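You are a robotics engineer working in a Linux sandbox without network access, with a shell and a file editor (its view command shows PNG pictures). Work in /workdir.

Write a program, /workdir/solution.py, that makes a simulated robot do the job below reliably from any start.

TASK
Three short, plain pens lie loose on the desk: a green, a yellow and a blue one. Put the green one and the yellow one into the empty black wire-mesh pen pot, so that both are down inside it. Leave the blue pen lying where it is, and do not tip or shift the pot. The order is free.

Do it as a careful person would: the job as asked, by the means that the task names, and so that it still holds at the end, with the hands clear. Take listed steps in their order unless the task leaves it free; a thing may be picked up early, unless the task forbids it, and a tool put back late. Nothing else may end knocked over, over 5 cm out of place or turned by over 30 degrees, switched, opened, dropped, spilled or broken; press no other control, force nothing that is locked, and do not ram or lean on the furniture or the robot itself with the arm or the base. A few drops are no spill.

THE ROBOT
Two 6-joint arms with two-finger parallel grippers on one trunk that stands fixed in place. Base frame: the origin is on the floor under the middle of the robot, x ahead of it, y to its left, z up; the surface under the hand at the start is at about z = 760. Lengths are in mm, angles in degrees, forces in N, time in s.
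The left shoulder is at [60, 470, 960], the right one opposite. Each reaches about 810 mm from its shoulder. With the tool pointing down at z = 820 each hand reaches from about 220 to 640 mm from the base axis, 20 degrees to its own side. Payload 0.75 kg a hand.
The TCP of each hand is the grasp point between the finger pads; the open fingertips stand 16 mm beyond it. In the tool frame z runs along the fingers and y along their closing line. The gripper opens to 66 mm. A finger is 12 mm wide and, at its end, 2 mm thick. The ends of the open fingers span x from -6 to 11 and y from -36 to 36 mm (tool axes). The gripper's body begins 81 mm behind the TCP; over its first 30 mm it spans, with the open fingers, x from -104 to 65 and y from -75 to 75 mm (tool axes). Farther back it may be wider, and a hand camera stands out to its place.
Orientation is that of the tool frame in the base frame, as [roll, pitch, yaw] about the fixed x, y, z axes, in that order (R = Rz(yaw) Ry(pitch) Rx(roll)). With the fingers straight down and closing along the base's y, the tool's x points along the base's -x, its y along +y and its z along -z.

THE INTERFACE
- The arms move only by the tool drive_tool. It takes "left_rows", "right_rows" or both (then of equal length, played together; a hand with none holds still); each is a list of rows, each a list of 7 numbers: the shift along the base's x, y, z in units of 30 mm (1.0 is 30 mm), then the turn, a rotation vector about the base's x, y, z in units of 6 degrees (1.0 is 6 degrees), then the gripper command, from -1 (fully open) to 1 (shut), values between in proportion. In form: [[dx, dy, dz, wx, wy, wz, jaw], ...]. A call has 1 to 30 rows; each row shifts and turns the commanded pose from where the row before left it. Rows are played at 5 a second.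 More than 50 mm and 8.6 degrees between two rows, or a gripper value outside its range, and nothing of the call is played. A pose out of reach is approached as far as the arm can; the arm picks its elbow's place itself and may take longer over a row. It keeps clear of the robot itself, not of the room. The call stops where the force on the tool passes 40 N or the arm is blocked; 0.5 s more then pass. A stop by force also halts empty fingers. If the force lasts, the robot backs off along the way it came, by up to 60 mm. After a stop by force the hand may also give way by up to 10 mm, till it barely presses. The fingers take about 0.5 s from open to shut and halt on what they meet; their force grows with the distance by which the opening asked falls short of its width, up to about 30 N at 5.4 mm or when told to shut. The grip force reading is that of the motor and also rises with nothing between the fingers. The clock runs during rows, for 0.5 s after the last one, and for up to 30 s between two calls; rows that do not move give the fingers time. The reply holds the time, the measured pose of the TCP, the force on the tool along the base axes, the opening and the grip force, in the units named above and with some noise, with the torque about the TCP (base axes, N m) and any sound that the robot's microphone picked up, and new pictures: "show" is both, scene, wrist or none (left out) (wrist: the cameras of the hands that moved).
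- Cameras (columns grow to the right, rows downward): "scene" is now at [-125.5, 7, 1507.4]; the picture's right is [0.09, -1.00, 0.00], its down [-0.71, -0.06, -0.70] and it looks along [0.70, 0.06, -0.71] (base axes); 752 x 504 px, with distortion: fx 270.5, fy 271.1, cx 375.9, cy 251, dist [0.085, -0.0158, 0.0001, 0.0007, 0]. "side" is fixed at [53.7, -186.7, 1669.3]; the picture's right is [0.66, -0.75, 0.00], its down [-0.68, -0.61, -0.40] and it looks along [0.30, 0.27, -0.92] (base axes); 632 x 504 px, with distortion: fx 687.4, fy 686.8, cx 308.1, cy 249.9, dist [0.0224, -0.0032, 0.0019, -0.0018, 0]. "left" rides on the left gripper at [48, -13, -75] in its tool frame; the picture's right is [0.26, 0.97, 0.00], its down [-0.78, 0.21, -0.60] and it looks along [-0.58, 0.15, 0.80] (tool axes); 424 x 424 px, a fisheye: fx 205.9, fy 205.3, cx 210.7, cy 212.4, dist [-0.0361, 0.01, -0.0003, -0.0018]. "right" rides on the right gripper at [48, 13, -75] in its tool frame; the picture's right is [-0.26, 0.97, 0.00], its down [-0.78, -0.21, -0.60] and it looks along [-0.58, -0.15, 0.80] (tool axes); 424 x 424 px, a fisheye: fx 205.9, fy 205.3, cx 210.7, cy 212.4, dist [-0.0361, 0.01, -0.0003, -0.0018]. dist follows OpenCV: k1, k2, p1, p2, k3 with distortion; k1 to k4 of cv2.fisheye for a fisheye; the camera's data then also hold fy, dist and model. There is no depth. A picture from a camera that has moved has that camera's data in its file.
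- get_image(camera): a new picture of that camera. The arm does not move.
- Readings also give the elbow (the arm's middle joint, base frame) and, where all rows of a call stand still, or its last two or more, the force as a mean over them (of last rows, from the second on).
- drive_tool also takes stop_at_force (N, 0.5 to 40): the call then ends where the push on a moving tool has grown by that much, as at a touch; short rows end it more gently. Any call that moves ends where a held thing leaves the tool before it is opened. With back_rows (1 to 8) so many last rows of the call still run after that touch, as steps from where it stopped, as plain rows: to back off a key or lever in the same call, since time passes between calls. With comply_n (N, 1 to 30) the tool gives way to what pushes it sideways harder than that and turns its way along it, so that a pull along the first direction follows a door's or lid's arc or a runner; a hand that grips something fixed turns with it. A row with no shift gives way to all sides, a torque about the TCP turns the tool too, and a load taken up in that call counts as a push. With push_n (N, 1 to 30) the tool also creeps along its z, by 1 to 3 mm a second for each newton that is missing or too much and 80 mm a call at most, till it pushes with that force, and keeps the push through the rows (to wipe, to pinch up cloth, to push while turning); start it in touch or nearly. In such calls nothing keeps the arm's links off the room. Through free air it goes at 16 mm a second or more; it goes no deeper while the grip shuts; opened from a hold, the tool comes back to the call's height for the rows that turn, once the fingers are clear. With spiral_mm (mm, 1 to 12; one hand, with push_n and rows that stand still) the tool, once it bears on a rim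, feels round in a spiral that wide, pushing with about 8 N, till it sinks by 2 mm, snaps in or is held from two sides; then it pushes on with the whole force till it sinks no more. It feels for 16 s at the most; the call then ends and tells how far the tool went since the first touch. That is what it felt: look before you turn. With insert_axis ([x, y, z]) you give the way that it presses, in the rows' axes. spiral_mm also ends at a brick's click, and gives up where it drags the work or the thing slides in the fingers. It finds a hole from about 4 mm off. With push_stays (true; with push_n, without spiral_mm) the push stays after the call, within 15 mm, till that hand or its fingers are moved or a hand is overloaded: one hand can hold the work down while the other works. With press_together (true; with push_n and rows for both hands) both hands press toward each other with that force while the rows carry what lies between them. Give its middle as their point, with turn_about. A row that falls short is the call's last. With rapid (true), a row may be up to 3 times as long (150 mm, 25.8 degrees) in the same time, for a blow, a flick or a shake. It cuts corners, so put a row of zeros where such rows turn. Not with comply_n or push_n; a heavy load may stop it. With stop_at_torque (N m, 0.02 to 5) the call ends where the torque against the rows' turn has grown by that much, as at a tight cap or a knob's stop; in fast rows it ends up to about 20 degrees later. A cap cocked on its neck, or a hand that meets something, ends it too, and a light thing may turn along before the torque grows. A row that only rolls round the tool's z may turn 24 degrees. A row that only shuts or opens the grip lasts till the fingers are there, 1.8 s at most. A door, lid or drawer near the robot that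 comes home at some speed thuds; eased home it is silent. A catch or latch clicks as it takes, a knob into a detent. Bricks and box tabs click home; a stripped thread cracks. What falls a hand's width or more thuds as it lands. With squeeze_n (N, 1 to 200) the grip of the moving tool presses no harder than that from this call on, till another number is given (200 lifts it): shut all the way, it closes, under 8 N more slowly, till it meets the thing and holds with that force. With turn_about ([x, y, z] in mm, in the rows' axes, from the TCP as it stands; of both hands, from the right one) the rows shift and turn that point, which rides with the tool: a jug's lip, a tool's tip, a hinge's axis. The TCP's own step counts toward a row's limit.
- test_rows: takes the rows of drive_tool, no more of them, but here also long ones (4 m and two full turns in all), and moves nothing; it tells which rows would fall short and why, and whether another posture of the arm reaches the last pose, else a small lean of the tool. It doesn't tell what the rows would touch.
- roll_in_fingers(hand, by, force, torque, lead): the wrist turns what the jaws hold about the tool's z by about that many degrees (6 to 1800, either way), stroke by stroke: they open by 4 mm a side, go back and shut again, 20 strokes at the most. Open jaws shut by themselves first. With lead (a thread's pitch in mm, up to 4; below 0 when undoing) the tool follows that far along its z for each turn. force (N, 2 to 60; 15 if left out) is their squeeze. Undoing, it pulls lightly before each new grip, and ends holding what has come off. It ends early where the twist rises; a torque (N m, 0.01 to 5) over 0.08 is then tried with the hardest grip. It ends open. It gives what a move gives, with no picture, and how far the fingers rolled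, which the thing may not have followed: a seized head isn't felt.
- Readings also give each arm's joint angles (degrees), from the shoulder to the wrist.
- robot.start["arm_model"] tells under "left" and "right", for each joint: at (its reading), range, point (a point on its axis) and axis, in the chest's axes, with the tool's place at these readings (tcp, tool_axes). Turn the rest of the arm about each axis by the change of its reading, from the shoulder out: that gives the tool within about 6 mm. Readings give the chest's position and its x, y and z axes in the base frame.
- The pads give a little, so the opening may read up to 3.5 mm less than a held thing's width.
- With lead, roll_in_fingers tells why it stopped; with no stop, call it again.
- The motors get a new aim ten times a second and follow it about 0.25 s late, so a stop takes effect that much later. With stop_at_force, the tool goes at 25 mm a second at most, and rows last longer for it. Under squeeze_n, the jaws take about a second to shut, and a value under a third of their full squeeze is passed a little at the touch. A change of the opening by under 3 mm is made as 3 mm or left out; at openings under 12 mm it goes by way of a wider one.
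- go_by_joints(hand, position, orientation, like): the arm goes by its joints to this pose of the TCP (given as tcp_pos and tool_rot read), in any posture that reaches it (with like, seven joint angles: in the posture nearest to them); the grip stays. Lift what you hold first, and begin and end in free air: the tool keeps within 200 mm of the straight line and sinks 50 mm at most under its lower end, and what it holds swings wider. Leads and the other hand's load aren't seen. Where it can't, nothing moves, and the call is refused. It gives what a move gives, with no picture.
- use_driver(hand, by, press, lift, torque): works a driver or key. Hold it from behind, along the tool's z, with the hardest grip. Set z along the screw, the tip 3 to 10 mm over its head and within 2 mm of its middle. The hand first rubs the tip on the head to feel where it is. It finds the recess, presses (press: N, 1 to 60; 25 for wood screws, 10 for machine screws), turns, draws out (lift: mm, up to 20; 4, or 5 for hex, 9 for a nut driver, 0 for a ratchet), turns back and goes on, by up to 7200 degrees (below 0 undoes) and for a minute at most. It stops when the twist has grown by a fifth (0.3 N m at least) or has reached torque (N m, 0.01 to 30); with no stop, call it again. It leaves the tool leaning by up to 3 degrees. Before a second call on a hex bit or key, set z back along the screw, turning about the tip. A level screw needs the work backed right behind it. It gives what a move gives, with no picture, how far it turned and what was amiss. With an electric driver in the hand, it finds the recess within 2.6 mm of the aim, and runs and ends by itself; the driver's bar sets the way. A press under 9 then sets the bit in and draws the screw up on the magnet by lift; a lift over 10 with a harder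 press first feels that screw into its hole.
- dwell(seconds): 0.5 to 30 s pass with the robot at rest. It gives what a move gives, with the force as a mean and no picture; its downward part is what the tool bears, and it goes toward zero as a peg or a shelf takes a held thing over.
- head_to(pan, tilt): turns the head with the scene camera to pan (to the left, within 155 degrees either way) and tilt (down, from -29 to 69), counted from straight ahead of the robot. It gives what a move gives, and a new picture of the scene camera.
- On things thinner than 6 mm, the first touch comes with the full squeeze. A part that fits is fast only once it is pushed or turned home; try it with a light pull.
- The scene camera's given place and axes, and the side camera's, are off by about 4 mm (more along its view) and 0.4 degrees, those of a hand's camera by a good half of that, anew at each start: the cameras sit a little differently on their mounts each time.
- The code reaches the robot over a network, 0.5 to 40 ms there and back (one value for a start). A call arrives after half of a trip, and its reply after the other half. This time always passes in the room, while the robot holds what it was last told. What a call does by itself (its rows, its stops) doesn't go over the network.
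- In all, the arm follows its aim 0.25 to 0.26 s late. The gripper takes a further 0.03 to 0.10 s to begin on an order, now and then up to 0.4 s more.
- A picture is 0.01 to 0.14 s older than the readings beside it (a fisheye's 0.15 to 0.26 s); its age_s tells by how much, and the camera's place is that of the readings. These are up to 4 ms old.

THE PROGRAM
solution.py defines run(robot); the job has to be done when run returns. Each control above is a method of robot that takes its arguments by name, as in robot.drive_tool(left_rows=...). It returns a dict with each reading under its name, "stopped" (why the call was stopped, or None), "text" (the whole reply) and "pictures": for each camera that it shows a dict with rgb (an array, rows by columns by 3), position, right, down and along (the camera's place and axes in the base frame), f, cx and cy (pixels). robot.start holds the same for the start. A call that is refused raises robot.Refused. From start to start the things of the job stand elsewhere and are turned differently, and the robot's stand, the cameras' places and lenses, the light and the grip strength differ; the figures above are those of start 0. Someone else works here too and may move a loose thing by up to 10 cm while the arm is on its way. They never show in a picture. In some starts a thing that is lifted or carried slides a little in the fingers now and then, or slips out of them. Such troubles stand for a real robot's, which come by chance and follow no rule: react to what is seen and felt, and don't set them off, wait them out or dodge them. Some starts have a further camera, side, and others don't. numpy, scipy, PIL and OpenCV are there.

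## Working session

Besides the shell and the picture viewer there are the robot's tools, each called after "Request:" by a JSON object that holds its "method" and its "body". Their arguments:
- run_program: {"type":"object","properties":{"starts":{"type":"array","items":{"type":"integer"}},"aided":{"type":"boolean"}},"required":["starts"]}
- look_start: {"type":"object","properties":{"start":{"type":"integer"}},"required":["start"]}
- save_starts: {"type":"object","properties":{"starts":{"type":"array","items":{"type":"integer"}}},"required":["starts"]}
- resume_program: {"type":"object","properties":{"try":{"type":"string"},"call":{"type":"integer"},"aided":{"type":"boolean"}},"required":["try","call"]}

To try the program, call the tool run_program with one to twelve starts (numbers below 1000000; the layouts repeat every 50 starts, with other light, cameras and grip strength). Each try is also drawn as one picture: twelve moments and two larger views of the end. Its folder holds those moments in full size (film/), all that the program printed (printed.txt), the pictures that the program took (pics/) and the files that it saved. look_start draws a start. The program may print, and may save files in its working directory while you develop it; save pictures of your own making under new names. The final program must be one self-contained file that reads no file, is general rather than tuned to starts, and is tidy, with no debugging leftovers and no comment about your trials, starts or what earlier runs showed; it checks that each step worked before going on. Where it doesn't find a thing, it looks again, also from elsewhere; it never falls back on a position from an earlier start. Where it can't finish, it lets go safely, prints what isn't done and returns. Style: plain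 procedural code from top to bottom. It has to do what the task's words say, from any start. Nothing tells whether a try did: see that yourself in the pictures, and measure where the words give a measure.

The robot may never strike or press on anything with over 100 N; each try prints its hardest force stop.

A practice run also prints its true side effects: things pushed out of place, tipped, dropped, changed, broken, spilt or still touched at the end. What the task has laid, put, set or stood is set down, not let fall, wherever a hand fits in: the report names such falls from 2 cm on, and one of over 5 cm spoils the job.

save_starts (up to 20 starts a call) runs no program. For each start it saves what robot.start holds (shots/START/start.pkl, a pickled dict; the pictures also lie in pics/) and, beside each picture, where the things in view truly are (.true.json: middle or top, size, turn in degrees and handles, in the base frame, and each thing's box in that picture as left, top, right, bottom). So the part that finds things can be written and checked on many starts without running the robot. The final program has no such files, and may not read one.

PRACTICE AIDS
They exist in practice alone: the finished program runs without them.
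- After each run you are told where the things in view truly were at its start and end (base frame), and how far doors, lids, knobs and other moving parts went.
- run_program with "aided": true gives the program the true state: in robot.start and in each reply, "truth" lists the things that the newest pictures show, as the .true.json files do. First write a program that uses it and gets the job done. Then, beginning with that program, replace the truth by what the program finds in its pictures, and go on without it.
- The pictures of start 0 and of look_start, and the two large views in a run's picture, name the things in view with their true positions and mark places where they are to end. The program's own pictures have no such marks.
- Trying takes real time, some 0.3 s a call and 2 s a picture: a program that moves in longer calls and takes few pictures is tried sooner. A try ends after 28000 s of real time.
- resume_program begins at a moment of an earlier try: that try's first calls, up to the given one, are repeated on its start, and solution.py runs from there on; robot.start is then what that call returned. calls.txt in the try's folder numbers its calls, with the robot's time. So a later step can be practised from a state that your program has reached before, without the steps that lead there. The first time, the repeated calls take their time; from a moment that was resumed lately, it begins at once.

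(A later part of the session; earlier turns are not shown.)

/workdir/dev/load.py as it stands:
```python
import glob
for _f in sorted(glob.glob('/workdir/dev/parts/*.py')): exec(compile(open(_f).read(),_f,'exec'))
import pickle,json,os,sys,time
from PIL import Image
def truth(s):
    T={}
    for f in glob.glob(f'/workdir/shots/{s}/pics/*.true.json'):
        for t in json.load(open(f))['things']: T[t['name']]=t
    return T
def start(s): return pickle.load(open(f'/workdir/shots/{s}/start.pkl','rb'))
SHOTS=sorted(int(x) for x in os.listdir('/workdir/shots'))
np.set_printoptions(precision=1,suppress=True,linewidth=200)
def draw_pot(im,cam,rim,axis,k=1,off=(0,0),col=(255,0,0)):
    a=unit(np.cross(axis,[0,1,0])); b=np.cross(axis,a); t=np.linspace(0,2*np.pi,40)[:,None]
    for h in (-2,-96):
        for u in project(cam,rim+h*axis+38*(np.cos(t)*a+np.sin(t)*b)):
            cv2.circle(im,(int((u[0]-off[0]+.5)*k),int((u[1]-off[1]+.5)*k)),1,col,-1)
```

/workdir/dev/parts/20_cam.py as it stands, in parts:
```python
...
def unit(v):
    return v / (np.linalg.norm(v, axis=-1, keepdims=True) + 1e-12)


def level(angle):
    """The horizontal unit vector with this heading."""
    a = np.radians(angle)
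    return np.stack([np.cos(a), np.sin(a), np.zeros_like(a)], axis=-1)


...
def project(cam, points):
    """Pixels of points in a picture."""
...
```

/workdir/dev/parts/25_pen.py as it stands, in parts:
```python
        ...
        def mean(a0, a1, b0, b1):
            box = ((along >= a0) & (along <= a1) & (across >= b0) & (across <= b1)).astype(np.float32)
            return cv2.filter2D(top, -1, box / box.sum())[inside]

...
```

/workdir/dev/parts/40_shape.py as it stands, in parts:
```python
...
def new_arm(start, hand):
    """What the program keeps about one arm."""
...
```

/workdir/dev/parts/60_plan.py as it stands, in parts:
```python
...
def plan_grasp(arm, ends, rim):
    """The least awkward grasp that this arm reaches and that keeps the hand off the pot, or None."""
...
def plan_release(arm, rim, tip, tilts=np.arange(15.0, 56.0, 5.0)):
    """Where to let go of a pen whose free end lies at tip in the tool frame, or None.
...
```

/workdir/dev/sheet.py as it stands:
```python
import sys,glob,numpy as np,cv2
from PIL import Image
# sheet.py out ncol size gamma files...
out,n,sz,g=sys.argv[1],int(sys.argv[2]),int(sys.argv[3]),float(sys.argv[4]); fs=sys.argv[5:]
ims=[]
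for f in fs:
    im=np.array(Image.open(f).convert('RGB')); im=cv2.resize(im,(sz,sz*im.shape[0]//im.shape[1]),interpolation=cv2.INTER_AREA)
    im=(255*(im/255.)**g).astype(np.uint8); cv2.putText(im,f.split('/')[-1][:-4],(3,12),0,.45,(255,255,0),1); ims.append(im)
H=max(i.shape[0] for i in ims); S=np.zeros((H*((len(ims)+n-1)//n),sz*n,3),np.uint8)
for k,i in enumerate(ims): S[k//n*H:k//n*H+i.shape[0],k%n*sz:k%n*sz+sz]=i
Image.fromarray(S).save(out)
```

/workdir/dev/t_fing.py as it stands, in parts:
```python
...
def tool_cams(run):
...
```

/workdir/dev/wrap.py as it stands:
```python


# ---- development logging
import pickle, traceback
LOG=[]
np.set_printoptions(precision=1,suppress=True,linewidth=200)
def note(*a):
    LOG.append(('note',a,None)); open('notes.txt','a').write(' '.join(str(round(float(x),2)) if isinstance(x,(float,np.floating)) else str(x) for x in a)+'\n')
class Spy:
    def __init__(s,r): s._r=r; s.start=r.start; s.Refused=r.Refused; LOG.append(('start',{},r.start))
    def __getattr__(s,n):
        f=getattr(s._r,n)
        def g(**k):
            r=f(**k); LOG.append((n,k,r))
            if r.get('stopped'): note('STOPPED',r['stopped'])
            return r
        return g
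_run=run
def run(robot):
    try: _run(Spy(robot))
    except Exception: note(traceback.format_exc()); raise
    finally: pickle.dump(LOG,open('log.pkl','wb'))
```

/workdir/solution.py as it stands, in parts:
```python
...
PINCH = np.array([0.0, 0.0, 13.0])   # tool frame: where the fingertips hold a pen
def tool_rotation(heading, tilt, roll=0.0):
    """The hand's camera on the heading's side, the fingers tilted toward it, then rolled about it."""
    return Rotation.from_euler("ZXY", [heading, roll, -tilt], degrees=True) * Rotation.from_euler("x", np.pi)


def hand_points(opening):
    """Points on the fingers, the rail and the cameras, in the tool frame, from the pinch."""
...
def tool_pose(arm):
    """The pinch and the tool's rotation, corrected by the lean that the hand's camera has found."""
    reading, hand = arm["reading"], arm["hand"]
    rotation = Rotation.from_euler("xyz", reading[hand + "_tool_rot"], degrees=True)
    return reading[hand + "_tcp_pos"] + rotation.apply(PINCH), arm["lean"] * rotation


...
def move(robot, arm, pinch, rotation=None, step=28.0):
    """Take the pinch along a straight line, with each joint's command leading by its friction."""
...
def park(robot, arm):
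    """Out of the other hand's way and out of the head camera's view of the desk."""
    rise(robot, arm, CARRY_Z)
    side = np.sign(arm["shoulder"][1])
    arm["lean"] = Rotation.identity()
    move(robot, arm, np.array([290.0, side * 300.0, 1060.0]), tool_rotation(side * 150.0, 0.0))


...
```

View /workdir/v/a.png

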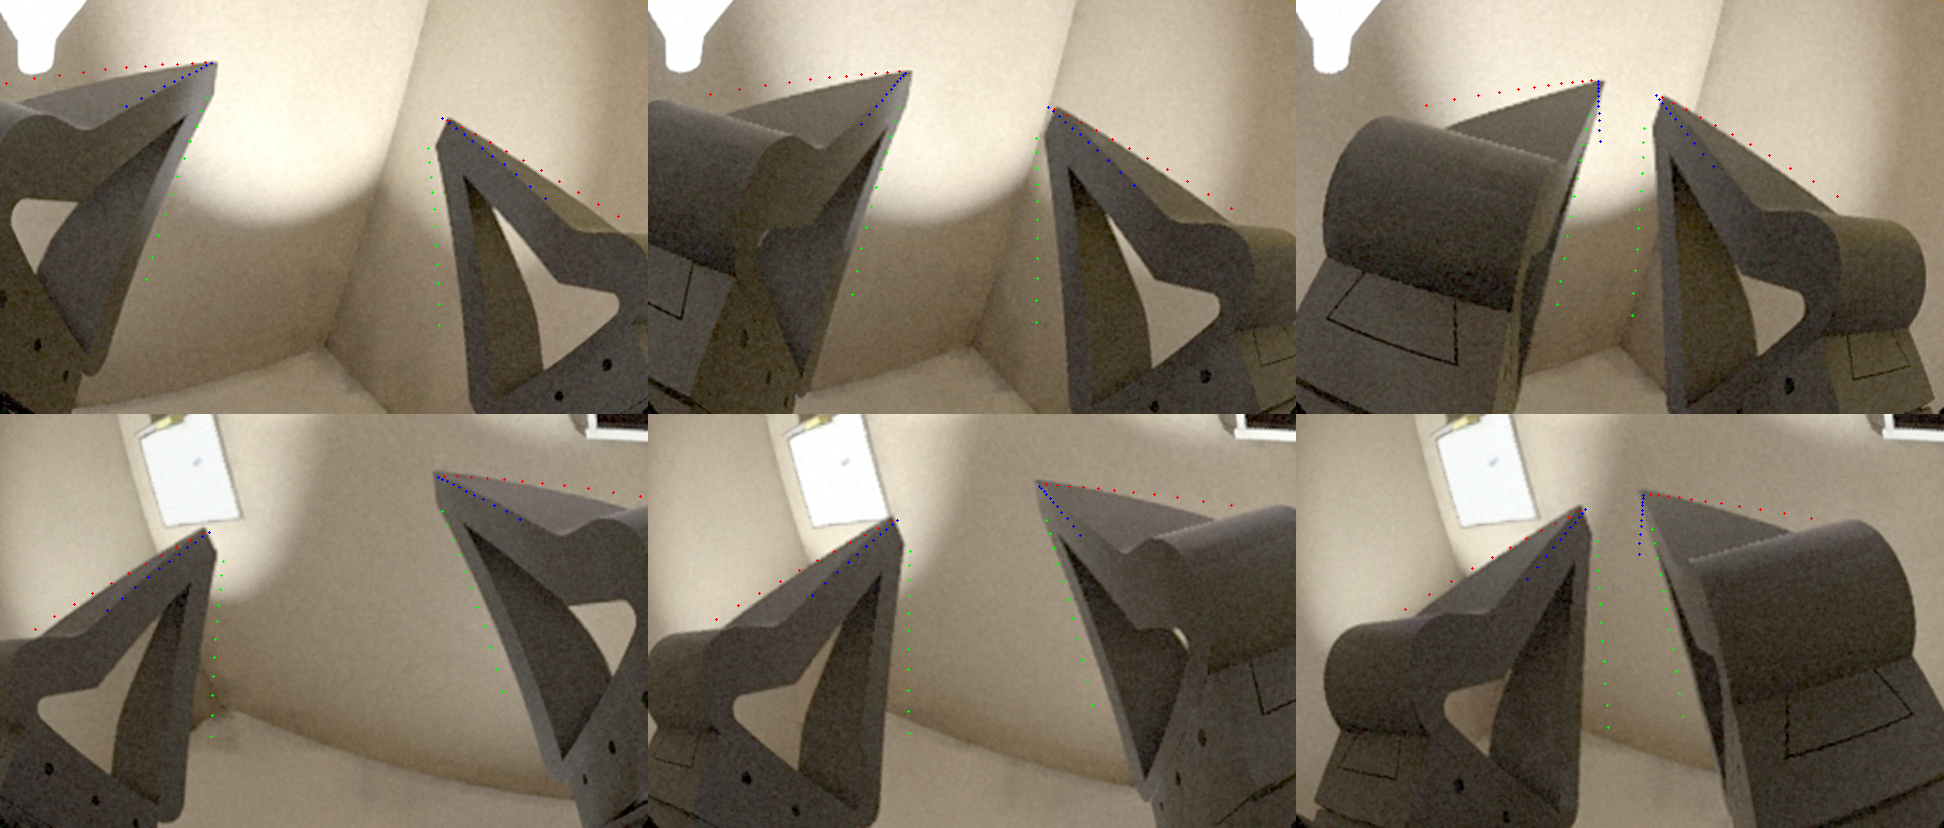

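```bash
cd /workdir && cat > dev/t_fing2.py <<'EOF'
__name__='x'
exec(open('/workdir/dev/t_fing.py').read())
from scipy.optimize import least_squares
from scipy.ndimage import map_coordinates
sets=[]
for s in (0,2,4,5,7):
    C=tool_cams(f'012_start{s}')
    for h in C: sets.append((s,h,C[h]))
T=np.linspace(0.05,1,12)[:,None]
def pts(p,w):
    out=[]
    for s in(-1,1):
        for a,b in (([p[0],p[1],16],[p[2],p[3],-12]),([p[4],p[5],16],[p[6],p[7],-30])):
            a=np.array(a,float);b=np.array(b,float)
            out.append((a+T*(b-a)+[0,w/2,0])*[1,s,1])
    return np.array(out)
p=np.array([8.7,1.8,15,13,-1.9,0.5,-16,4.]); off=np.zeros((len(sets),3))
for it,R in enumerate((14,10,6,4,3,3)):
    obs=[]
    for i,(s,h,cams) in enumerate(sets):
        for cam in cams:
            sh=cv2.GaussianBlur(np.log(cam['rgb'].mean(2)+8.),(0,0),0.8)
            uv=project(cam,pts(p,cam['w'])-off[i])
            t=unit(np.gradient(uv,axis=1)); n=np.stack([-t[...,1],t[...,0]],-1)
            for f in range(4):
                other=uv[f^1].mean(0); n[f]*=-np.sign((other-uv[f].mean(0))@n[f].mean(0))
            d=np.arange(-R,R+.01,.2)
            q=uv[...,None,:]+d[:,None]*n[...,None,:]
            v=map_coordinates(sh,[q[...,1],q[...,0]],order=3,mode='nearest'); g=np.gradient(v,axis=-1)
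            e=uv+d[g.argmax(-1)][...,None]*n
            obs.append((i,cam,e,n))
    def res(x):
        p=x[:8]; o=x[8:].reshape(-1,3)
        return np.concatenate([((project(cam,pts(p,cam['w'])-o[i])-e)*n).sum(-1).ravel() for i,cam,e,n in obs]+[o.mean(0)*(30 if it<3 else 1)])
    r=least_squares(res,np.r_[p,off.ravel()],loss='soft_l1',f_scale=0.5); p=r.x[:8]; off=r.x[8:].reshape(-1,3)
    print(it,np.round(p,2).tolist(),'med res %.2f'%np.median(np.abs(r.fun)),off.mean(0))
for (s,h,c),o in zip(sets,off): print(s,h,o)
EOF
python3 dev/t_fing2.py
```

```text
0 [9.53, 1.77, 15.29, 13.6, 0.69, 0.28, -17.42, 5.12] med res 0.31 [ 0.   0.9 -0. ]
1 [9.51, 1.8, 15.29, 13.6, 0.55, 0.27, -17.56, 5.15] med res 0.29 [0.  0.9 0. ]
2 [9.46, 1.93, 15.25, 13.75, 0.23, 0.25, -17.82, 5.2] med res 0.27 [0.  0.9 0. ]
3 [9.34, 2.34, 15.11, 14.17, 0.01, 0.21, -18.27, 5.3] med res 0.28 [0.  0.9 0. ]
4 [9.26, 2.54, 15.03, 14.39, 0.15, 0.03, -18.5, 5.32] med res 0.26 [0.  0.9 0. ]
5 [9.22, 2.7, 14.97, 14.59, -0.05, 0.07, -18.69, 5.35] med res 0.22 [0.  0.8 0. ]
0 left [-4.2  2.7  1.7]
0 right [1.3 0.3 2.2]
2 left [ 0.2 -2.   0.4]
2 right [-0.4  1.3 -0.9]
4 left [-2.4  1.   2.3]
4 right [-0.9 -0.5 -0.2]
5 left [ 5.1  2.1 -4.9]
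5 right [-2.   1.2  0.2]
7 left [-0.1 -0.3  3.7]
7 right [ 3.3  2.5 -4.1]
```

```bash
cd /workdir && cat > dev/t_reach.py <<'EOF'
exec(open('/workdir/dev/load.py').read())
st=start(0); arms=[new_arm(st,h) for h in('left','right')]
POT_FLOOR=1.
for gt in (38,35,32):
  a=np.radians(90-gt); tip=71*np.array([np.sin(a),0,np.cos(a)])
  for RIM_GAP in (7,9,10,11):
    print(gt,RIM_GAP,[ (lambda p: (int(p['tilt']),round(p['fall'],1)) if p else None)(plan_release(arms[0],np.array([380,100,858.]),tip,[t])) for t in (15,20,25,30,35,40,45,50,55)])
RIM_GAP=10; a=np.radians(55); tip=71*np.array([np.sin(a),0,np.cos(a)])
for x in (250,320,400,450,500,550,600):
    print(x,[ (lambda p: (int(p['tilt']),round(p['fall'])) if p else None)(plan_release(arms[0],np.array([x,y,858.]),tip)) for y in (-200,-150,-100,-50,0,50,100,200)])
far=np.array([900,0,858.])
for hd in (-20,20,90):
  print('heading',hd)
  for x in (300,400,450,550):
    print(x,[ (lambda p: round(p['cost']) if p else None)(plan_grasp(arms[0],np.array([x,y,763.5])+np.array([[-40],[40]])*level(hd),far)) for y in (-250,-200,-150,-100,-50,0,100,200,300)])
EOF
time python3 dev/t_reach.py | sed 's/np.float64//g'
```

```text
38 7 [(15, (17.2)), (20, (10.2)), (25, (10.4)), (30, (12.2)), (35, (13.8)), None, None, None, None]
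38 9 [(15, (23.8)), (20, (14.0)), (25, (14.5)), (30, (15.9)), (35, (17.3)), None, None, None, None]
38 10 [(15, (27.4)), (20, (16.1)), (25, (16.4)), (30, (17.7)), (35, (18.9)), None, None, None, None]
38 11 [(15, (31.1)), (20, (17.9)), (25, (18.6)), (30, (19.7)), (35, (20.8)), None, None, None, None]
35 7 [(15, (24.5)), (20, (12.3)), (25, (12.8)), (30, (13.6)), (35, (15.0)), None, None, None, None]
35 9 [(15, (31.6)), (20, (17.5)), (25, (16.8)), (30, (17.4)), (35, (18.5)), None, None, None, None]
35 10 [(15, (35.9)), (20, (21.3)), (25, (18.8)), (30, (19.2)), (35, (20.1)), None, None, None, None]
35 11 [(15, (40.2)), (20, (26.0)), (25, (20.3)), (30, (21.2)), (35, (22.0)), None, None, None, None]
32 7 [(15, (29.9)), (20, (14.9)), (25, (14.7)), (30, (15.8)), (35, (16.8)), None, None, None, None]
32 9 [(15, (37.7)), (20, (22.7)), (25, (18.8)), (30, (19.5)), (35, (20.3)), None, None, None, None]
32 10 [(15, (42.2)), (20, (27.0)), (25, (20.1)), (30, (20.9)), (35, (22.0)), None, None, None, None]
32 11 [(15, (46.5)), (20, (31.9)), (25, (21.7)), (30, (23.3)), (35, (23.8)), None, None, None, None]
250 [(45, 24), (30, 19), (25, 19), (25, 19), (25, 19), (25, 19), (25, 19), (25, 19)]
320 [(50, 27), (35, 20), (25, 19), (25, 19), (25, 19), (25, 19), (25, 19), (25, 19)]
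400 [(55, 34), (45, 24), (35, 20), (25, 19), (25, 19), (25, 19), (25, 19), (25, 19)]
450 [None, (55, 30), (40, 22), (30, 19), (25, 19), (25, 19), (25, 19), (25, 19)]
500 [None, (55, 36), (50, 27), (40, 22), (30, 19), (25, 19), (25, 19), (25, 19)]
550 [None, None, (55, 34), (50, 27), (40, 22), (30, 19), (25, 19), (25, 19)]
600 [None, None, None, (55, 34), (50, 27), (40, 22), (30, 19), (25, 19)]
heading -20
300 [None, 7, 1, 0, 0, 0, 0, 0, 0]
400 [None, None, 3, 0, 0, 0, 0, 3, 3]
450 [None, None, 10, 0, 0, 0, 0, 3, 10]
550 [None, None, None, None, 1, 0, 0, 1, 6]
heading 20
300 [None, None, None, 6, 1, 0, 0, 0, 0]
400 [None, None, None, 10, 3, 0, 0, 0, 0]
450 [None, None, None, 15, 6, 1, 0, 0, 0]
550 [None, None, None, None, None, 6, 0, 0, 0]
heading 90
300 [None, 0, 0, 0, 0, 0, 0, 0, 0]
400 [None, None, 0, 0, 0, 0, 0, 0, 0]
450 [None, None, 7, 0, 0, 0, 0, 0, 0]
550 [None, None, None, None, 6, 1, 0, 0, 0]
real	0m2.997s
user	0m2.929s
sys	0m0.072s
```

```bash
cd /workdir && python3 - <<'EOF'
exec(open('/workdir/dev/load.py').read())
T=truth(0)
for t in sorted([t for t in T.values() if 'foot_top_z' in t and t['foot_top_z'][1]>800 and t['centre'][0]<800],key=lambda t:t['centre'][0]): print(t['name'],t['centre'],t['size'],t['foot_top_z'])
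EOF
cat > dev/probe/plat.py <<'EOF'

def run(robot):
    arms = [new_arm(robot.start, hand) for hand in ("left", "right")]
    park(robot,arms[1]); arm=arms[0]
    first=True
    for hd,tilt in ((-20,38),(0,38),(0,20)):
        rot=tool_rotation(hd,tilt)
        move(robot,arm,np.array([400,120,1000.]),rot)
        here=tool_pose(arm)[0]
        for z in (765,800,840,880,920,960):
            res=[]
            for x in (340,320,300,280,260,240,220):
                d=np.array([x,120,z])-here
                r=robot.test_rows(left_rows=[[0,0,d[2]/30,0,0,0,0],[d[0]/30,d[1]/30,0,0,0,0,0]])
                if first or (x==220 and z==840): note({k:v for k,v in r.items() if k!='truth'}); first=False
                res.append(r['text'][:18])
            note(hd,tilt,z,res)
EOF
cat dev/parts/[1-6]*.py dev/probe/plat.py dev/wrap.py > solution.py
```

```text
pen pot [356.0, 36.0, 809.0] [80.0, 80.0, 98.0] [760.0, 858.0]
```

Request:
{"method": "run_program", "body": {"starts": [0], "aided": true}}

```text
start 0: the program ran to its end; ended at 15 s after 131 calls; force stops 0; side effects: none; picture: runs/013_start0/film.png
truly, at the start (base frame, mm): green mini pen middle [400.0, -120.0, 763.0], turned -70.0 degrees; pen pot middle [356.0, 36.0, 809.0], turned -93.0 degrees; yellow mini pen middle [400.0, 120.0, 763.0], turned -110.0 degrees; blue mini pen middle [400.0, 220.0, 763.0], turned -110.0 degrees; floral pocket mirror middle [541.0, -145.0, 765.0], turned -130.0 degrees; cream note card middle [540.0, 190.0, 761.0], turned -90.0 degrees; paste brush middle [323.0, 400.0, 765.0], turned -90.0 degrees; lemon print bag clip lever middle [577.0, -268.0, 781.0], turned to -0.0 degrees (shut 0.0, open 20.0); lemon print bag clip middle [580.0,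 -267.0, 775.0], turned -69.0 degrees; order pad middle [585.0, 40.0, 764.0], turned -86.0 degrees; paper flower middle [590.0, 285.0, 760.0], turned -80.0 degrees; ink pad lid middle [534.0, 380.0, 775.0], turned to -0.0 degrees (shut 0.0, open 178.0); yellow flower magnet middle [636.0, -226.0, 783.0], turned -90.0 degrees; ink pad middle [534.0, 380.0, 767.0], turned -90.0 degrees; green note card middle [640.0, 190.0, 761.0], turned -90.0 degrees; long marker cap middle [571.0, -368.0, 775.0], turned 83.0 degrees
truly, at the end (base frame, mm): green mini pen middle [400.0, -120.0, 763.0], turned -70.0 degrees; pen pot middle [356.0, 36.0, 809.0], turned -93.0 degrees; yellow mini pen middle [400.0, 120.0, 763.0], turned -110.0 degrees; blue mini pen middle [400.0, 220.0, 763.0], turned -110.0 degrees; cream note card middle [540.0, 190.0, 761.0], turned -90.0 degrees; order pad middle [585.0, 40.0, 764.0], turned -86.0 degrees; green note card middle [640.0, 190.0, 761.0], turned -90.0 degrees; paper flower middle [590.0, 285.0, 760.0], turned -80.0 degrees; ink pad lid middle [534.0, 380.0, 775.0], turned to -0.0 degrees (shut 0.0, open 178.0); paste brush middle [323.0, 400.0, 765.0], turned -90.0 degrees; ink pad middle [534.0, 380.0, 767.0], turned -90.0 degrees; floral pocket mirror middle [541.0, -145.0, 765.0], turned -130.0 degrees; red ribbon spool middle [748.0, 147.0, 793.0], turned -90.0 degrees; grey floral bag clip lever middle [570.0, -232.0, 781.0], turned to -0.0 degrees (shut 0.0, open 20.0); lemon print bag clip lever middle [577.0, -268.0, 781.0], turned to -0.0 degrees (shut 0.0, open 20.0); long marker cap middle [571.0, -368.0, 775.0], turned 83.0 degrees
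truly, parts that move: lemon print bag clip lever turns from 0 (shut) to 20 (open) degrees: -0 at the start, -0 to -0 on the way, -0 at the end; ink pad lid turns from 0 (shut) to 178 (open) degrees: -0 at the start, -0 to -0 on the way, -0 at the end; grey floral bag clip lever turns from 0 (shut) to 20 (open) degrees: -0 at the start, -0 to -0 on the way, -0 at the end
```

```bash
cd /workdir && R=$(ls -d runs/* | tail -1); cat $R/notes.txt | cut -c1-700; python3 dev/sheet.py v/a.png 2 800 0.8 $R/film/11*.png $R/pics/000_scene.png
```

```text
{'stopped': None, 'text': "left hand would fall short: row 2 (row 2: the arm would meet the robot's body; short by 4.0 mm and 0.0 degrees; no clear posture reaches the last pose from here; it does with the tool turned by [-11.0, -7.0, -7.0] degrees about the base axes)", 'left hand would fall short': "row 2 (row 2: the arm would meet the robot's body; short by 4.0 mm and 0.0 degrees; no clear posture reaches the last pose from here; it does with the tool turned by [-11.0, -7.0, -7.0] degrees about the base axes)", 'pictures': {}}
-20 38 765 ['left hand would fa', 'left hand would fa', 'left hand would fa', 'left hand would fa', 'left hand would fa', 'left hand would fa', 'left hand would fa']
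-20 38 800 ['every row is in re', 'every row is in re', 'every row is in re', 'every row is in re', 'every row is in re', 'every row is in re', 'left hand would fa']
{'stopped': None, 'text': 'every row is in reach', 'every row is in reach': '', 'pictures': {}}
-20 38 840 ['every row is in re', 'every row is in re', 'every row is in re', 'every row is in re', 'every row is in re', 'every row is in re', 'every row is in re']
-20 38 880 ['every row is in re', 'every row is in re', 'every row is in re', 'every row is in re', 'every row is in re', 'every row is in re', 'every row is in re']
-20 38 920 ['every row is in re', 'every row is in re', 'every row is in re', 'every row is in re', 'every row is in re', 'every row is in re', 'every row is in re']
-20 38 960 ['every row is in re', 'every row is in re', 'every row is in re', 'every row is in re', 'every row is in re', 'every row is in re', 'every row is in re']
0 38 765 ['left hand would fa', 'left hand would fa', 'left hand would fa', 'left hand would fa', 'left hand would fa', 'left hand would fa', 'left hand would fa']
0 38 800 ['left hand would fa', 'left hand would fa', 'left hand would fa', 'left hand would fa', 'left hand would fa', 'left hand would fa', 'left hand would fa']
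{'stopped': None, 'text': 'every row is in reach', 'every row is in reach': '', 'pictures': {}}
0 38 840 ['every row is in re', 'every row is in re', 'every row is in re', 'every row is in re', 'every row is in re', 'every row is in re', 'every row is in re']
0 38 880 ['every row is in re', 'every row is in re', 'every row is in re', 'every row is in re', 'every row is in re', 'every row is in re', 'every row is in re']
0 38 920 ['every row is in re', 'every row is in re', 'every row is in re', 'every row is in re', 'every row is in re', 'every row is in re', 'every row is in re']
0 38 960 ['every row is in re', 'every row is in re', 'every row is in re', 'every row is in re', 'every row is in re', 'every row is in re', 'every row is in re']
0 20 765 ['every row is in re', 'every row is in re', 'left hand would fa', 'left hand would fa', 'left hand would fa', 'left hand would fa', 'left hand would fa']
0 20 800 ['every row is in re', 'every row is in re', 'every row is in re', 'every row is in re', 'every row is in re', 'every row is in re', 'every row is in re']
{'stopped': None, 'text': 'every row is in reach', 'every row is in reach': '', 'pictures': {}}
0 20 840 ['every row is in re', 'every row is in re', 'every row is in re', 'every row is in re', 'every row is in re', 'every row is in re', 'every row is in re']
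0 20 880 ['every row is in re', 'every row is in re', 'every row is in re', 'every row is in re', 'every row is in re', 'every row is in re', 'every row is in re']
0 20 920 ['every row is in re', 'every row is in re', 'every row is in re', 'every row is in re', 'every row is in re', 'every row is in re', 'every row is in re']
0 20 960 ['every row is in re', 'every row is in re', 'every row is in re', 'every row is in re', 'every row is in re', 'every row is in re', 'every row is in re']
```

View /workdir/v/a.png

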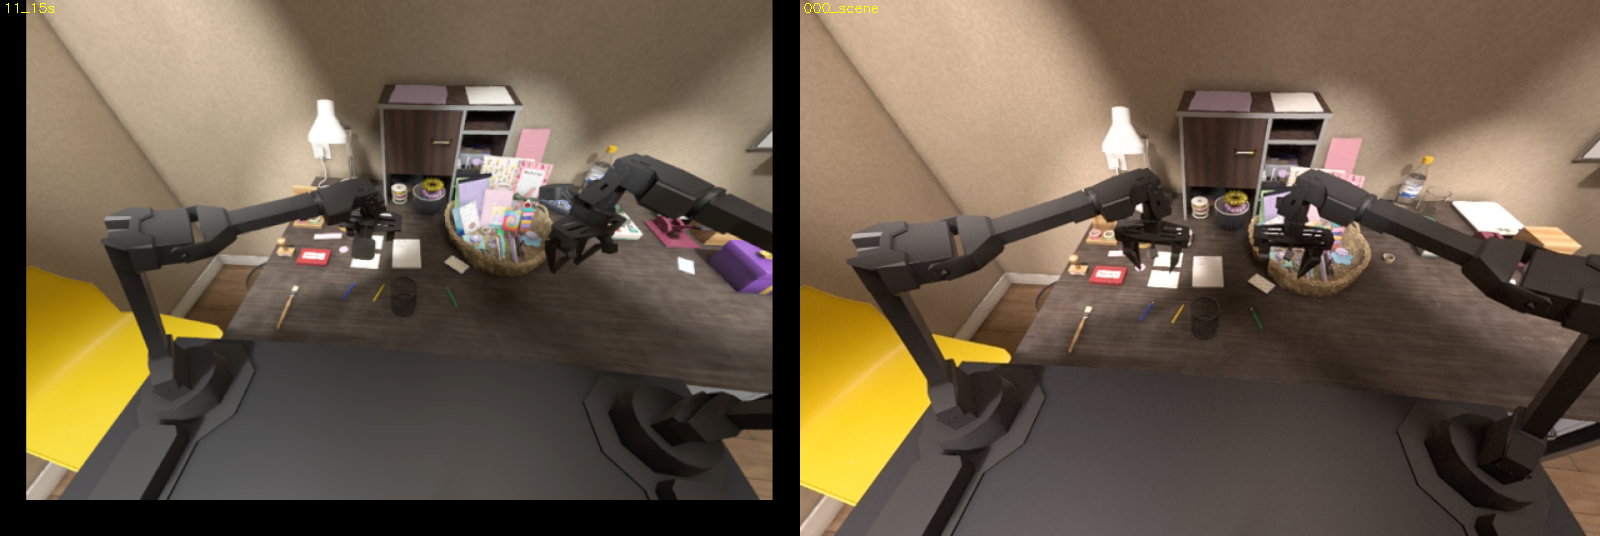

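```bash
cd /workdir && cat > dev/probe/plat.py <<'EOF'

def run(robot):
    arm = new_arm(robot.start, 'left')
    here,now=tool_pose(arm); tcp=here-now.apply(PINCH)
    def test(P,rot):
        t=P-rot.apply(PINCH); a=np.array([400,t[1],1000.])
        rv=(rot*now.inv()).as_rotvec(degrees=True)
        if rv[2]<0 and abs(rv[2])>100: rv=rv-360*unit(rv)
        rows=[[*((a-tcp)/30),*(rv/6),0],[(t[0]-a[0])/30,0,0,0,0,0,0],[0,0,(t[2]-a[2])/30,0,0,0,0]]
        return robot.test_rows(left_rows=[[float(v) for v in r] for r in rows])['text']
    for y in (120,250):
      for hd,tilt in ((0,38),(-20,38),(0,28),(0,15),(60,38)):
        rot=tool_rotation(hd,tilt); res=[]
        for x in (380,360,340,320,300,260,220):
            txt=test(np.array([x,y,730.]),rot)
            if x==300 and y==120: note(txt[:150])
            res.append('-' if 'every' in txt else round(730+float(txt.split('short by ')[1].split(' mm')[0]))  if 'row 3 (' in txt and 'row 2' not in txt else txt[28:60])
        note(y,hd,tilt,res)
EOF
cat dev/parts/[1-6]*.py dev/probe/plat.py dev/wrap.py > solution.py
```

```text
(no output)
```

Request:
{"method": "run_program", "body": {"starts": [0], "aided": true}}

```text
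start 0: the program ran to its end; ended at 0 s after 70 calls; force stops 0; side effects: none; picture: runs/014_start0/film.png
truly, at the start (base frame, mm): green mini pen middle [400.0, -120.0, 763.0], turned -70.0 degrees; pen pot middle [356.0, 36.0, 809.0], turned -93.0 degrees; yellow mini pen middle [400.0, 120.0, 763.0], turned -110.0 degrees; blue mini pen middle [400.0, 220.0, 763.0], turned -110.0 degrees; floral pocket mirror middle [541.0, -145.0, 765.0], turned -130.0 degrees; cream note card middle [540.0, 190.0, 761.0], turned -90.0 degrees; paste brush middle [323.0, 400.0, 765.0], turned -90.0 degrees; lemon print bag clip lever middle [577.0, -268.0, 781.0], turned to -0.0 degrees (shut 0.0, open 20.0); lemon print bag clip middle [580.0, -267.0, 775.0], turned -69.0 degrees; order pad middle [585.0, 40.0, 764.0], turned -86.0 degrees; paper flower middle [590.0, 285.0, 760.0], turned -80.0 degrees; ink pad lid middle [534.0, 380.0, 775.0], turned to -0.0 degrees (shut 0.0, open 178.0); yellow flower magnet middle [636.0, -226.0, 783.0], turned -90.0 degrees; ink pad middle [534.0, 380.0, 767.0], turned -90.0 degrees; green note card middle [640.0, 190.0, 761.0], turned -90.0 degrees; long marker cap middle [571.0, -368.0, 775.0], turned 83.0 degrees
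truly, at the end (base frame, mm): green mini pen middle [400.0, -120.0, 763.0], turned -70.0 degrees; pen pot middle [356.0, 36.0, 809.0], turned -93.0 degrees; yellow mini pen middle [400.0, 120.0, 763.0], turned -110.0 degrees; blue mini pen middle [400.0, 220.0, 763.0], turned -110.0 degrees; floral pocket mirror middle [541.0, -145.0, 765.0], turned -130.0 degrees; cream note card middle [540.0, 190.0, 761.0], turned -90.0 degrees; paste brush middle [323.0, 400.0, 765.0], turned -90.0 degrees; lemon print bag clip lever middle [577.0, -268.0, 781.0], turned to -0.0 degrees (shut 0.0, open 20.0); lemon print bag clip middle [580.0, -267.0, 775.0], turned -69.0 degrees; order pad middle [585.0, 40.0, 764.0], turned -86.0 degrees; paper flower middle [590.0, 285.0, 760.0], turned -80.0 degrees; ink pad lid middle [534.0, 380.0, 775.0], turned to -0.0 degrees (shut 0.0, open 178.0); yellow flower magnet middle [636.0, -226.0, 783.0], turned -90.0 degrees; ink pad middle [534.0, 380.0, 767.0], turned -90.0 degrees; green note card middle [640.0, 190.0, 761.0], turned -90.0 degrees; long marker cap middle [571.0, -368.0, 775.0], turned 83.0 degrees
truly, parts that move: lemon print bag clip lever turns from 0 (shut) to 20 (open) degrees: -0 at the start, -0 to -0 on the way, -0 at the end; ink pad lid turns from 0 (shut) to 178 (open) degrees: -0 at the start, -0 to -0 on the way, -0 at the end
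```

```bash
cd /workdir && R=$(ls -d runs/* | tail -1); cat $R/notes.txt | cut -c1-400
```

```text
left hand would fall short: row 1, 2, 3 (row 1: joint 6 at its end (1 is at the shoulder); short by 30.0 mm and 61.0 degrees; no clear posture reaches
120 0 38 ['row 1, 2, 3 (row 1: joint 6 at i', 'row 1, 2, 3 (row 1: joint 6 at i', 'row 1, 2, 3 (row 1: joint 6 at i', 'row 1, 2, 3 (row 1: joint 6 at i', 'row 1, 2, 3 (row 1: joint 6 at i', 'row 1, 2, 3 (row 1: joint 6 at i', 'row 1, 2, 3 (row 1: joint 6 at i']
left hand would fall short: row 1, 2, 3 (row 1: joint 6 at its end (1 is at the shoulder); short by 20.0 mm and 37.0 degrees; no clear posture reaches
120 -20 38 ['row 1, 2, 3 (row 1: joint 6 at i', 'row 1, 2, 3 (row 1: joint 6 at i', 'row 1, 2, 3 (row 1: joint 6 at i', 'row 1, 2, 3 (row 1: joint 6 at i', 'row 1, 2, 3 (row 1: joint 6 at i', 'row 1, 2, 3 (row 1: joint 6 at i', 'row 1, 2, 3 (row 1: joint 6 at i']
left hand would fall short: row 1, 2, 3 (row 1: joint 6 at its end (1 is at the shoulder); short by 29.0 mm and 58.0 degrees; no clear posture reaches
120 0 28 ['row 1, 2, 3 (row 1: joint 6 at i', 'row 1, 2, 3 (row 1: joint 6 at i', 'row 1, 2, 3 (row 1: joint 6 at i', 'row 1, 2, 3 (row 1: joint 6 at i', 'row 1, 2, 3 (row 1: joint 6 at i', 'row 1, 2, 3 (row 1: joint 6 at i', 'row 1, 2, 3 (row 1: joint 6 at i']
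left hand would fall short: row 1, 2, 3 (row 1: joint 6 at its end (1 is at the shoulder); short by 27.0 mm and 54.0 degrees; no clear posture reaches
120 0 15 ['row 1, 2, 3 (row 1: joint 6 at i', 'row 1, 2, 3 (row 1: joint 6 at i', 'row 1, 2, 3 (row 1: joint 6 at i', 'row 1, 2, 3 (row 1: joint 6 at i', 'row 1, 2, 3 (row 1: joint 6 at i', 'row 1, 2, 3 (row 1: joint 6 at i', 'row 1, 2, 3 (row 1: joint 6 at i']
left hand would fall short: row 1, 2, 3 (row 1: joint 6 at its end (1 is at the shoulder); short by 50.0 mm and 128.0 degrees; another posture of the 
120 60 38 ['row 1, 2, 3 (row 1: joint 6 at i', 'row 1, 2, 3 (row 1: joint 6 at i', 'row 1, 2, 3 (row 1: joint 6 at i', 'row 1, 2, 3 (row 1: joint 6 at i', 'row 1, 2, 3 (row 1: joint 6 at i', 'row 1, 2, 3 (row 1: joint 6 at i', 'row 1, 2, 3 (row 1: joint 6 at i']
250 0 38 ['row 1, 2, 3 (row 1: joint 6 at i', 'row 1, 2, 3 (row 1: joint 6 at i', 'row 1, 2, 3 (row 1: joint 6 at i', 'row 1, 2, 3 (row 1: joint 6 at i', 'row 1, 2, 3 (row 1: joint 6 at i', 'row 1, 2, 3 (row 1: joint 6 at i', 'row 1, 2, 3 (row 1: joint 6 at i']
250 -20 38 ['row 1, 2, 3 (row 1: joint 6 at i', 'row 1, 2, 3 (row 1: joint 6 at i', 'row 1, 2, 3 (row 1: joint 6 at i', 'row 1, 2, 3 (row 1: joint 6 at i', 'row 1, 2, 3 (row 1: joint 6 at i', 'row 1, 2, 3 (row 1: joint 6 at i', 'row 1, 2, 3 (row 1: joint 6 at i']
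250 0 28 ['row 1, 2, 3 (row 1: joint 6 at i', 'row 1, 2, 3 (row 1: joint 6 at i', 'row 1, 2, 3 (row 1: joint 6 at i', 'row 1, 2, 3 (row 1: joint 6 at i', 'row 1, 2, 3 (row 1: joint 6 at i', 'row 1, 2, 3 (row 1: joint 6 at i', 'row 1, 2, 3 (row 1: joint 6 at i']
250 0 15 ['row 1, 2, 3 (row 1: joint 6 at i', 'row 1, 2, 3 (row 1: joint 6 at i', 'row 1, 2, 3 (row 1: joint 6 at i', 'row 1, 2, 3 (row 1: joint 6 at i', 'row 1, 2, 3 (row 1: joint 6 at i', 'row 1, 2, 3 (row 1: joint 6 at i', 'row 1, 2, 3 (row 1: joint 6 at i']
250 60 38 ['row 1, 2, 3 (row 1: joint 6 at i', 'row 1, 2, 3 (row 1: joint 6 at i', 'row 1, 2, 3 (row 1: joint 6 at i', 'row 1, 2, 3 (row 1: joint 6 at i', 'row 1, 2, 3 (row 1: joint 6 at i', 'row 1, 2, 3 (row 1: joint 6 at i', 'row 1, 2, 3 (row 1: joint 6 at i']
```

```bash
cd /workdir && sed -i 's/if rv\[2\]<0 and/if rv[2]>0 and/; s/else txt\[28:60\]/else txt[28:45]/' dev/probe/plat.py && cat dev/parts/[1-6]*.py dev/probe/plat.py dev/wrap.py > solution.py
```

```text
(no output)
```

Request:
{"method": "run_program", "body": {"starts": [0], "aided": true}}

```text
start 0: the program ran to its end; ended at 0 s after 70 calls; force stops 0; side effects: none; picture: runs/015_start0/film.png
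truly, at the start (base frame, mm): green mini pen middle [400.0, -120.0, 763.0], turned -70.0 degrees; pen pot middle [356.0, 36.0, 809.0], turned -93.0 degrees; yellow mini pen middle [400.0, 120.0, 763.0], turned -110.0 degrees; blue mini pen middle [400.0, 220.0, 763.0], turned -110.0 degrees; floral pocket mirror middle [541.0, -145.0, 765.0], turned -130.0 degrees; cream note card middle [540.0, 190.0, 761.0], turned -90.0 degrees; paste brush middle [323.0, 400.0, 765.0], turned -90.0 degrees; lemon print bag clip lever middle [577.0, -268.0, 781.0], turned to -0.0 degrees (shut 0.0, open 20.0); lemon print bag clip middle [580.0, -267.0, 775.0], turned -69.0 degrees; order pad middle [585.0, 40.0, 764.0], turned -86.0 degrees; paper flower middle [590.0, 285.0, 760.0], turned -80.0 degrees; ink pad lid middle [534.0, 380.0, 775.0], turned to -0.0 degrees (shut 0.0, open 178.0); yellow flower magnet middle [636.0, -226.0, 783.0], turned -90.0 degrees; ink pad middle [534.0, 380.0, 767.0], turned -90.0 degrees; green note card middle [640.0, 190.0, 761.0], turned -90.0 degrees; long marker cap middle [571.0, -368.0, 775.0], turned 83.0 degrees
truly, at the end (base frame, mm): green mini pen middle [400.0, -120.0, 763.0], turned -70.0 degrees; pen pot middle [356.0, 36.0, 809.0], turned -93.0 degrees; yellow mini pen middle [400.0, 120.0, 763.0], turned -110.0 degrees; blue mini pen middle [400.0, 220.0, 763.0], turned -110.0 degrees; floral pocket mirror middle [541.0, -145.0, 765.0], turned -130.0 degrees; cream note card middle [540.0, 190.0, 761.0], turned -90.0 degrees; paste brush middle [323.0, 400.0, 765.0], turned -90.0 degrees; lemon print bag clip lever middle [577.0, -268.0, 781.0], turned to -0.0 degrees (shut 0.0, open 20.0); lemon print bag clip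 middle [580.0, -267.0, 775.0], turned -69.0 degrees; order pad middle [585.0, 40.0, 764.0], turned -86.0 degrees; paper flower middle [590.0, 285.0, 760.0], turned -80.0 degrees; ink pad lid middle [534.0, 380.0, 775.0], turned to -0.0 degrees (shut 0.0, open 178.0); yellow flower magnet middle [636.0, -226.0, 783.0], turned -90.0 degrees; ink pad middle [534.0, 380.0, 767.0], turned -90.0 degrees; green note card middle [640.0, 190.0, 761.0], turned -90.0 degrees; long marker cap middle [571.0, -368.0, 775.0], turned 83.0 degrees
truly, parts that move: lemon print bag clip lever turns from 0 (shut) to 20 (open) degrees: -0 at the start, -0 to -0 on the way, -0 at the end; ink pad lid turns from 0 (shut) to 178 (open) degrees: -0 at the start, -0 to -0 on the way, -0 at the end
```

```bash
cd /workdir && R=$(ls -d runs/* | tail -1); cat $R/notes.txt | cut -c1-200
```

```text
left hand would fall short: row 3 (row 3: the arm would meet the robot's body; short by 75.0 mm and 0.0 degrees; no clear posture reaches the last pos
120 0 38 ['-', '-', 797, 805, 805, 805, 805]
left hand would fall short: row 3 (row 3: the arm would meet the robot's body; short by 75.0 mm and 0.0 degrees; no clear posture reaches the last pos
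120 -20 38 ['-', '-', 794, 805, 805, 805, 814]
left hand would fall short: row 3 (row 3: the arm would meet the robot's body; short by 50.0 mm and 0.0 degrees; no clear posture reaches the last pos
120 0 28 ['-', '-', '-', 777, 780, 780, 791]
left hand would fall short: row 3 (row 3: the arm would meet the robot's body; short by 18.0 mm and 0.0 degrees; no clear posture reaches the last pos
120 0 15 ['-', '-', '-', '-', 748, 748, 768]
every row is in reach
120 60 38 ['-', '-', '-', '-', '-', 804, 821]
250 0 38 ['-', '-', 797, 805, 805, 805, 805]
250 -20 38 ['-', '-', 794, 805, 805, 805, 814]
250 0 28 ['-', '-', '-', 777, 780, 780, 791]
250 0 15 ['-', '-', '-', '-', 748, 748, 768]
250 60 38 ['-', '-', '-', '-', '-', 804, 821]
```

```bash
cd /workdir && python3 - <<'EOF'
s=open('dev/probe/plat.py').read()
i=s.index('    for y in (120,250)')
s=s[:i]+'''    body=hand_points(24.)
    for hd,tilt,roll in ((0,38,0),(-20,38,0),(20,38,0),(-40,38,0),(-20,32,0),(-20,38,15),(-20,38,-15),(60,38,0),(90,38,0),(-20,26,0)):
        rot=tool_rotation(hd,tilt,roll); lo,hi=200.,400.
        for _ in range(8):
            x=(lo+hi)/2
            if 'every' in test(np.array([x,120,748.]),rot): hi=x
            else: lo=x
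        P=np.array([hi,120,748.])+rot.apply(body)
        note(hd,tilt,roll,hi,[round(P[P[:,2]<z,0].min()) for z in (790,800,815,830)])
'''
open('dev/probe/plat.py','w').write(s)
EOF
cat dev/parts/[1-6]*.py dev/probe/plat.py dev/wrap.py > solution.py
```

```text
(no output)
```

Request:
{"method": "run_program", "body": {"starts": [0], "aided": true}}

```text
start 0: the program ran to its end; ended at 0 s after 80 calls; force stops 0; side effects: none; picture: runs/016_start0/film.png
truly, at the start (base frame, mm): green mini pen middle [400.0, -120.0, 763.0], turned -70.0 degrees; pen pot middle [356.0, 36.0, 809.0], turned -93.0 degrees; yellow mini pen middle [400.0, 120.0, 763.0], turned -110.0 degrees; blue mini pen middle [400.0, 220.0, 763.0], turned -110.0 degrees; floral pocket mirror middle [541.0, -145.0, 765.0], turned -130.0 degrees; cream note card middle [540.0, 190.0, 761.0], turned -90.0 degrees; paste brush middle [323.0, 400.0, 765.0], turned -90.0 degrees; lemon print bag clip lever middle [577.0, -268.0, 781.0], turned to -0.0 degrees (shut 0.0, open 20.0); lemon print bag clip middle [580.0, -267.0, 775.0], turned -69.0 degrees; order pad middle [585.0, 40.0, 764.0], turned -86.0 degrees; paper flower middle [590.0, 285.0, 760.0], turned -80.0 degrees; ink pad lid middle [534.0, 380.0, 775.0], turned to -0.0 degrees (shut 0.0, open 178.0); yellow flower magnet middle [636.0, -226.0, 783.0], turned -90.0 degrees; ink pad middle [534.0, 380.0, 767.0], turned -90.0 degrees; green note card middle [640.0, 190.0, 761.0], turned -90.0 degrees; long marker cap middle [571.0, -368.0, 775.0], turned 83.0 degrees
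truly, at the end (base frame, mm): green mini pen middle [400.0, -120.0, 763.0], turned -70.0 degrees; pen pot middle [356.0, 36.0, 809.0], turned -93.0 degrees; yellow mini pen middle [400.0, 120.0, 763.0], turned -110.0 degrees; blue mini pen middle [400.0, 220.0, 763.0], turned -110.0 degrees; floral pocket mirror middle [541.0, -145.0, 765.0], turned -130.0 degrees; cream note card middle [540.0, 190.0, 761.0], turned -90.0 degrees; paste brush middle [323.0, 400.0, 765.0], turned -90.0 degrees; lemon print bag clip lever middle [577.0, -268.0, 781.0], turned to -0.0 degrees (shut 0.0, open 20.0); lemon print bag clip middle [580.0, -267.0, 775.0], turned -69.0 degrees; order pad middle [585.0, 40.0, 764.0], turned -86.0 degrees; paper flower middle [590.0, 285.0, 760.0], turned -80.0 degrees; ink pad lid middle [534.0, 380.0, 775.0], turned to -0.0 degrees (shut 0.0, open 178.0); yellow flower magnet middle [636.0, -226.0, 783.0], turned -90.0 degrees; ink pad middle [534.0, 380.0, 767.0], turned -90.0 degrees; green note card middle [640.0, 190.0, 761.0], turned -90.0 degrees; long marker cap middle [571.0, -368.0, 775.0], turned 83.0 degrees
truly, parts that move: lemon print bag clip lever turns from 0 (shut) to 20 (open) degrees: -0 at the start, -0 to -0 on the way, -0 at the end; ink pad lid turns from 0 (shut) to 178 (open) degrees: -0 at the start, -0 to -0 on the way, -0 at the end
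```

```bash
cd /workdir && R=$(ls -d runs/* | tail -1); cat $R/notes.txt | cut -c1-200
```

```text
0 38 0 347.66 [188, 181, 181, 181]
-20 38 0 343.75 [185, 178, 178, 178]
20 38 0 343.75 [185, 178, 178, 178]
-40 38 0 321.09 [182, 177, 177, 177]
-20 32 0 338.28 [195, 189, 178, 178]
-20 38 15 346.88 [178, 178, 178, 178]
-20 38 -15 340.62 [185, 179, 179, 179]
60 38 0 282.81 [181, 178, 177, 170]
90 38 0 400.0 [360, 360, 328, 328]
-20 26 0 332.03 [197, 192, 188, 179]
```

```bash
cd /workdir && python3 - <<'EOF'
import pickle,numpy as np
L=[x for x in pickle.load(open('runs/008_start3/log.pkl','rb')) if x[0]!='note']
for name,k,r in L[-5:]:
    if name=='drive_tool': print(r['time'],r['left_tcp_pos'],r['left_tool_rot'],r['left_wrist_force'],r['left_grip_width'],r['left_gripper_force'],r['left_joint angles'],np.round(np.array(k['left_rows'])[0]*[30,30,30,6,6,6,1],1))
print(L[-1][2]['text'][:900])
EOF
python3 dev/sheet.py v/a.png 3 500 0.6 $(ls runs/008_start3/pics/*.png | tail -2) runs/008_start3/film/11*.png
```

```text
80.1 [364.2, 180.7, 779.9] [179.9, -32.2, -19.8] [-1.0, 1.6, 5.5] 25.9 0.1 [51.1, 24.0, 0.0, 126.3, -85.6, 16.1, -67.4] [-2.4 -0.7 -4.1  0.1  0.3 -0.1  0.2]
81.2 [361.9, 181.2, 775.9] [-180.0, -31.5, -20.1] [-0.5, 2.2, 4.1] 25.9 0.1 [51.2, 24.5, 0.0, 126.3, -85.2, 15.8, -67.9] [-2.2  0.3 -4.4  0.2  0.2 -0.2  0.2]
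82.4 [362.6, 178.1, 775.9] [179.5, -32.6, -19.5] [-10.2, 8.5, 16.6] 26.6 2.0 [51.6, 24.9, 0.0, 126.4, -90.0, 16.3, -62.2] [ 2.6 -0.9 -3.1 -0.1 -0.8  0.2  0.2]
83.1 [364.9, 181.9, 775.8] [-179.9, -32.6, -19.5] [-1.3, 4.1, 4.7] 19.2 0.1 [51.2, 24.9, 0.0, 126.4, -89.4, 16.5, -63.2] [0. 0. 0. 0. 0. 0. 1.]
time: 83.1
left_tcp_pos: [364.9, 181.9, 775.8]
left_tool_rot: [-179.9, -32.6, -19.5]
left_wrist_force: [-1.3, 4.1, 4.7]
left_mean force: [-10.11, 8.96, 17.85]
left_ft_torque: [-0.17, 0.24, -0.34]
left_grip_width: 19.2
left_gripper_force: 0.1
left_joint angles: [51.2, 24.9, 0.0, 126.4, -89.4, 16.5, -63.2]
left_elbow: [173.0, 329.9, 1207.0]
right_tcp_pos: [289.3, -298.6, 1090.5]
right_tool_rot: [-179.9, 1.5, -149.9]
right_wrist_force: [-0.9, 0.2, -0.4]
right_mean force: [4.31, 4.07, 0.57]
right_ft_torque: [0.06, -0.16, -0.04]
right_grip_width: 13.3
right_gripper_force: 0.0
right_joint angles: [37.0, -14.5, 0.0, 99.8, -0.3, 93.4, 6.8]
right_elbow: [46.1, -481.3, 1264.9]
left joints allow a turn about the tool's z of: [110.0, -240.0]
chest position: [-0.1, 0.0, 960.0]
chest axes: [[1.0, 0.0, 0.0003], [0.0, 1.0, -0.0001], [-0.0003, 0.0001, 1.0]]
head pan, tilt: [0.1, 51.9]
stops so far: 1, th
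```

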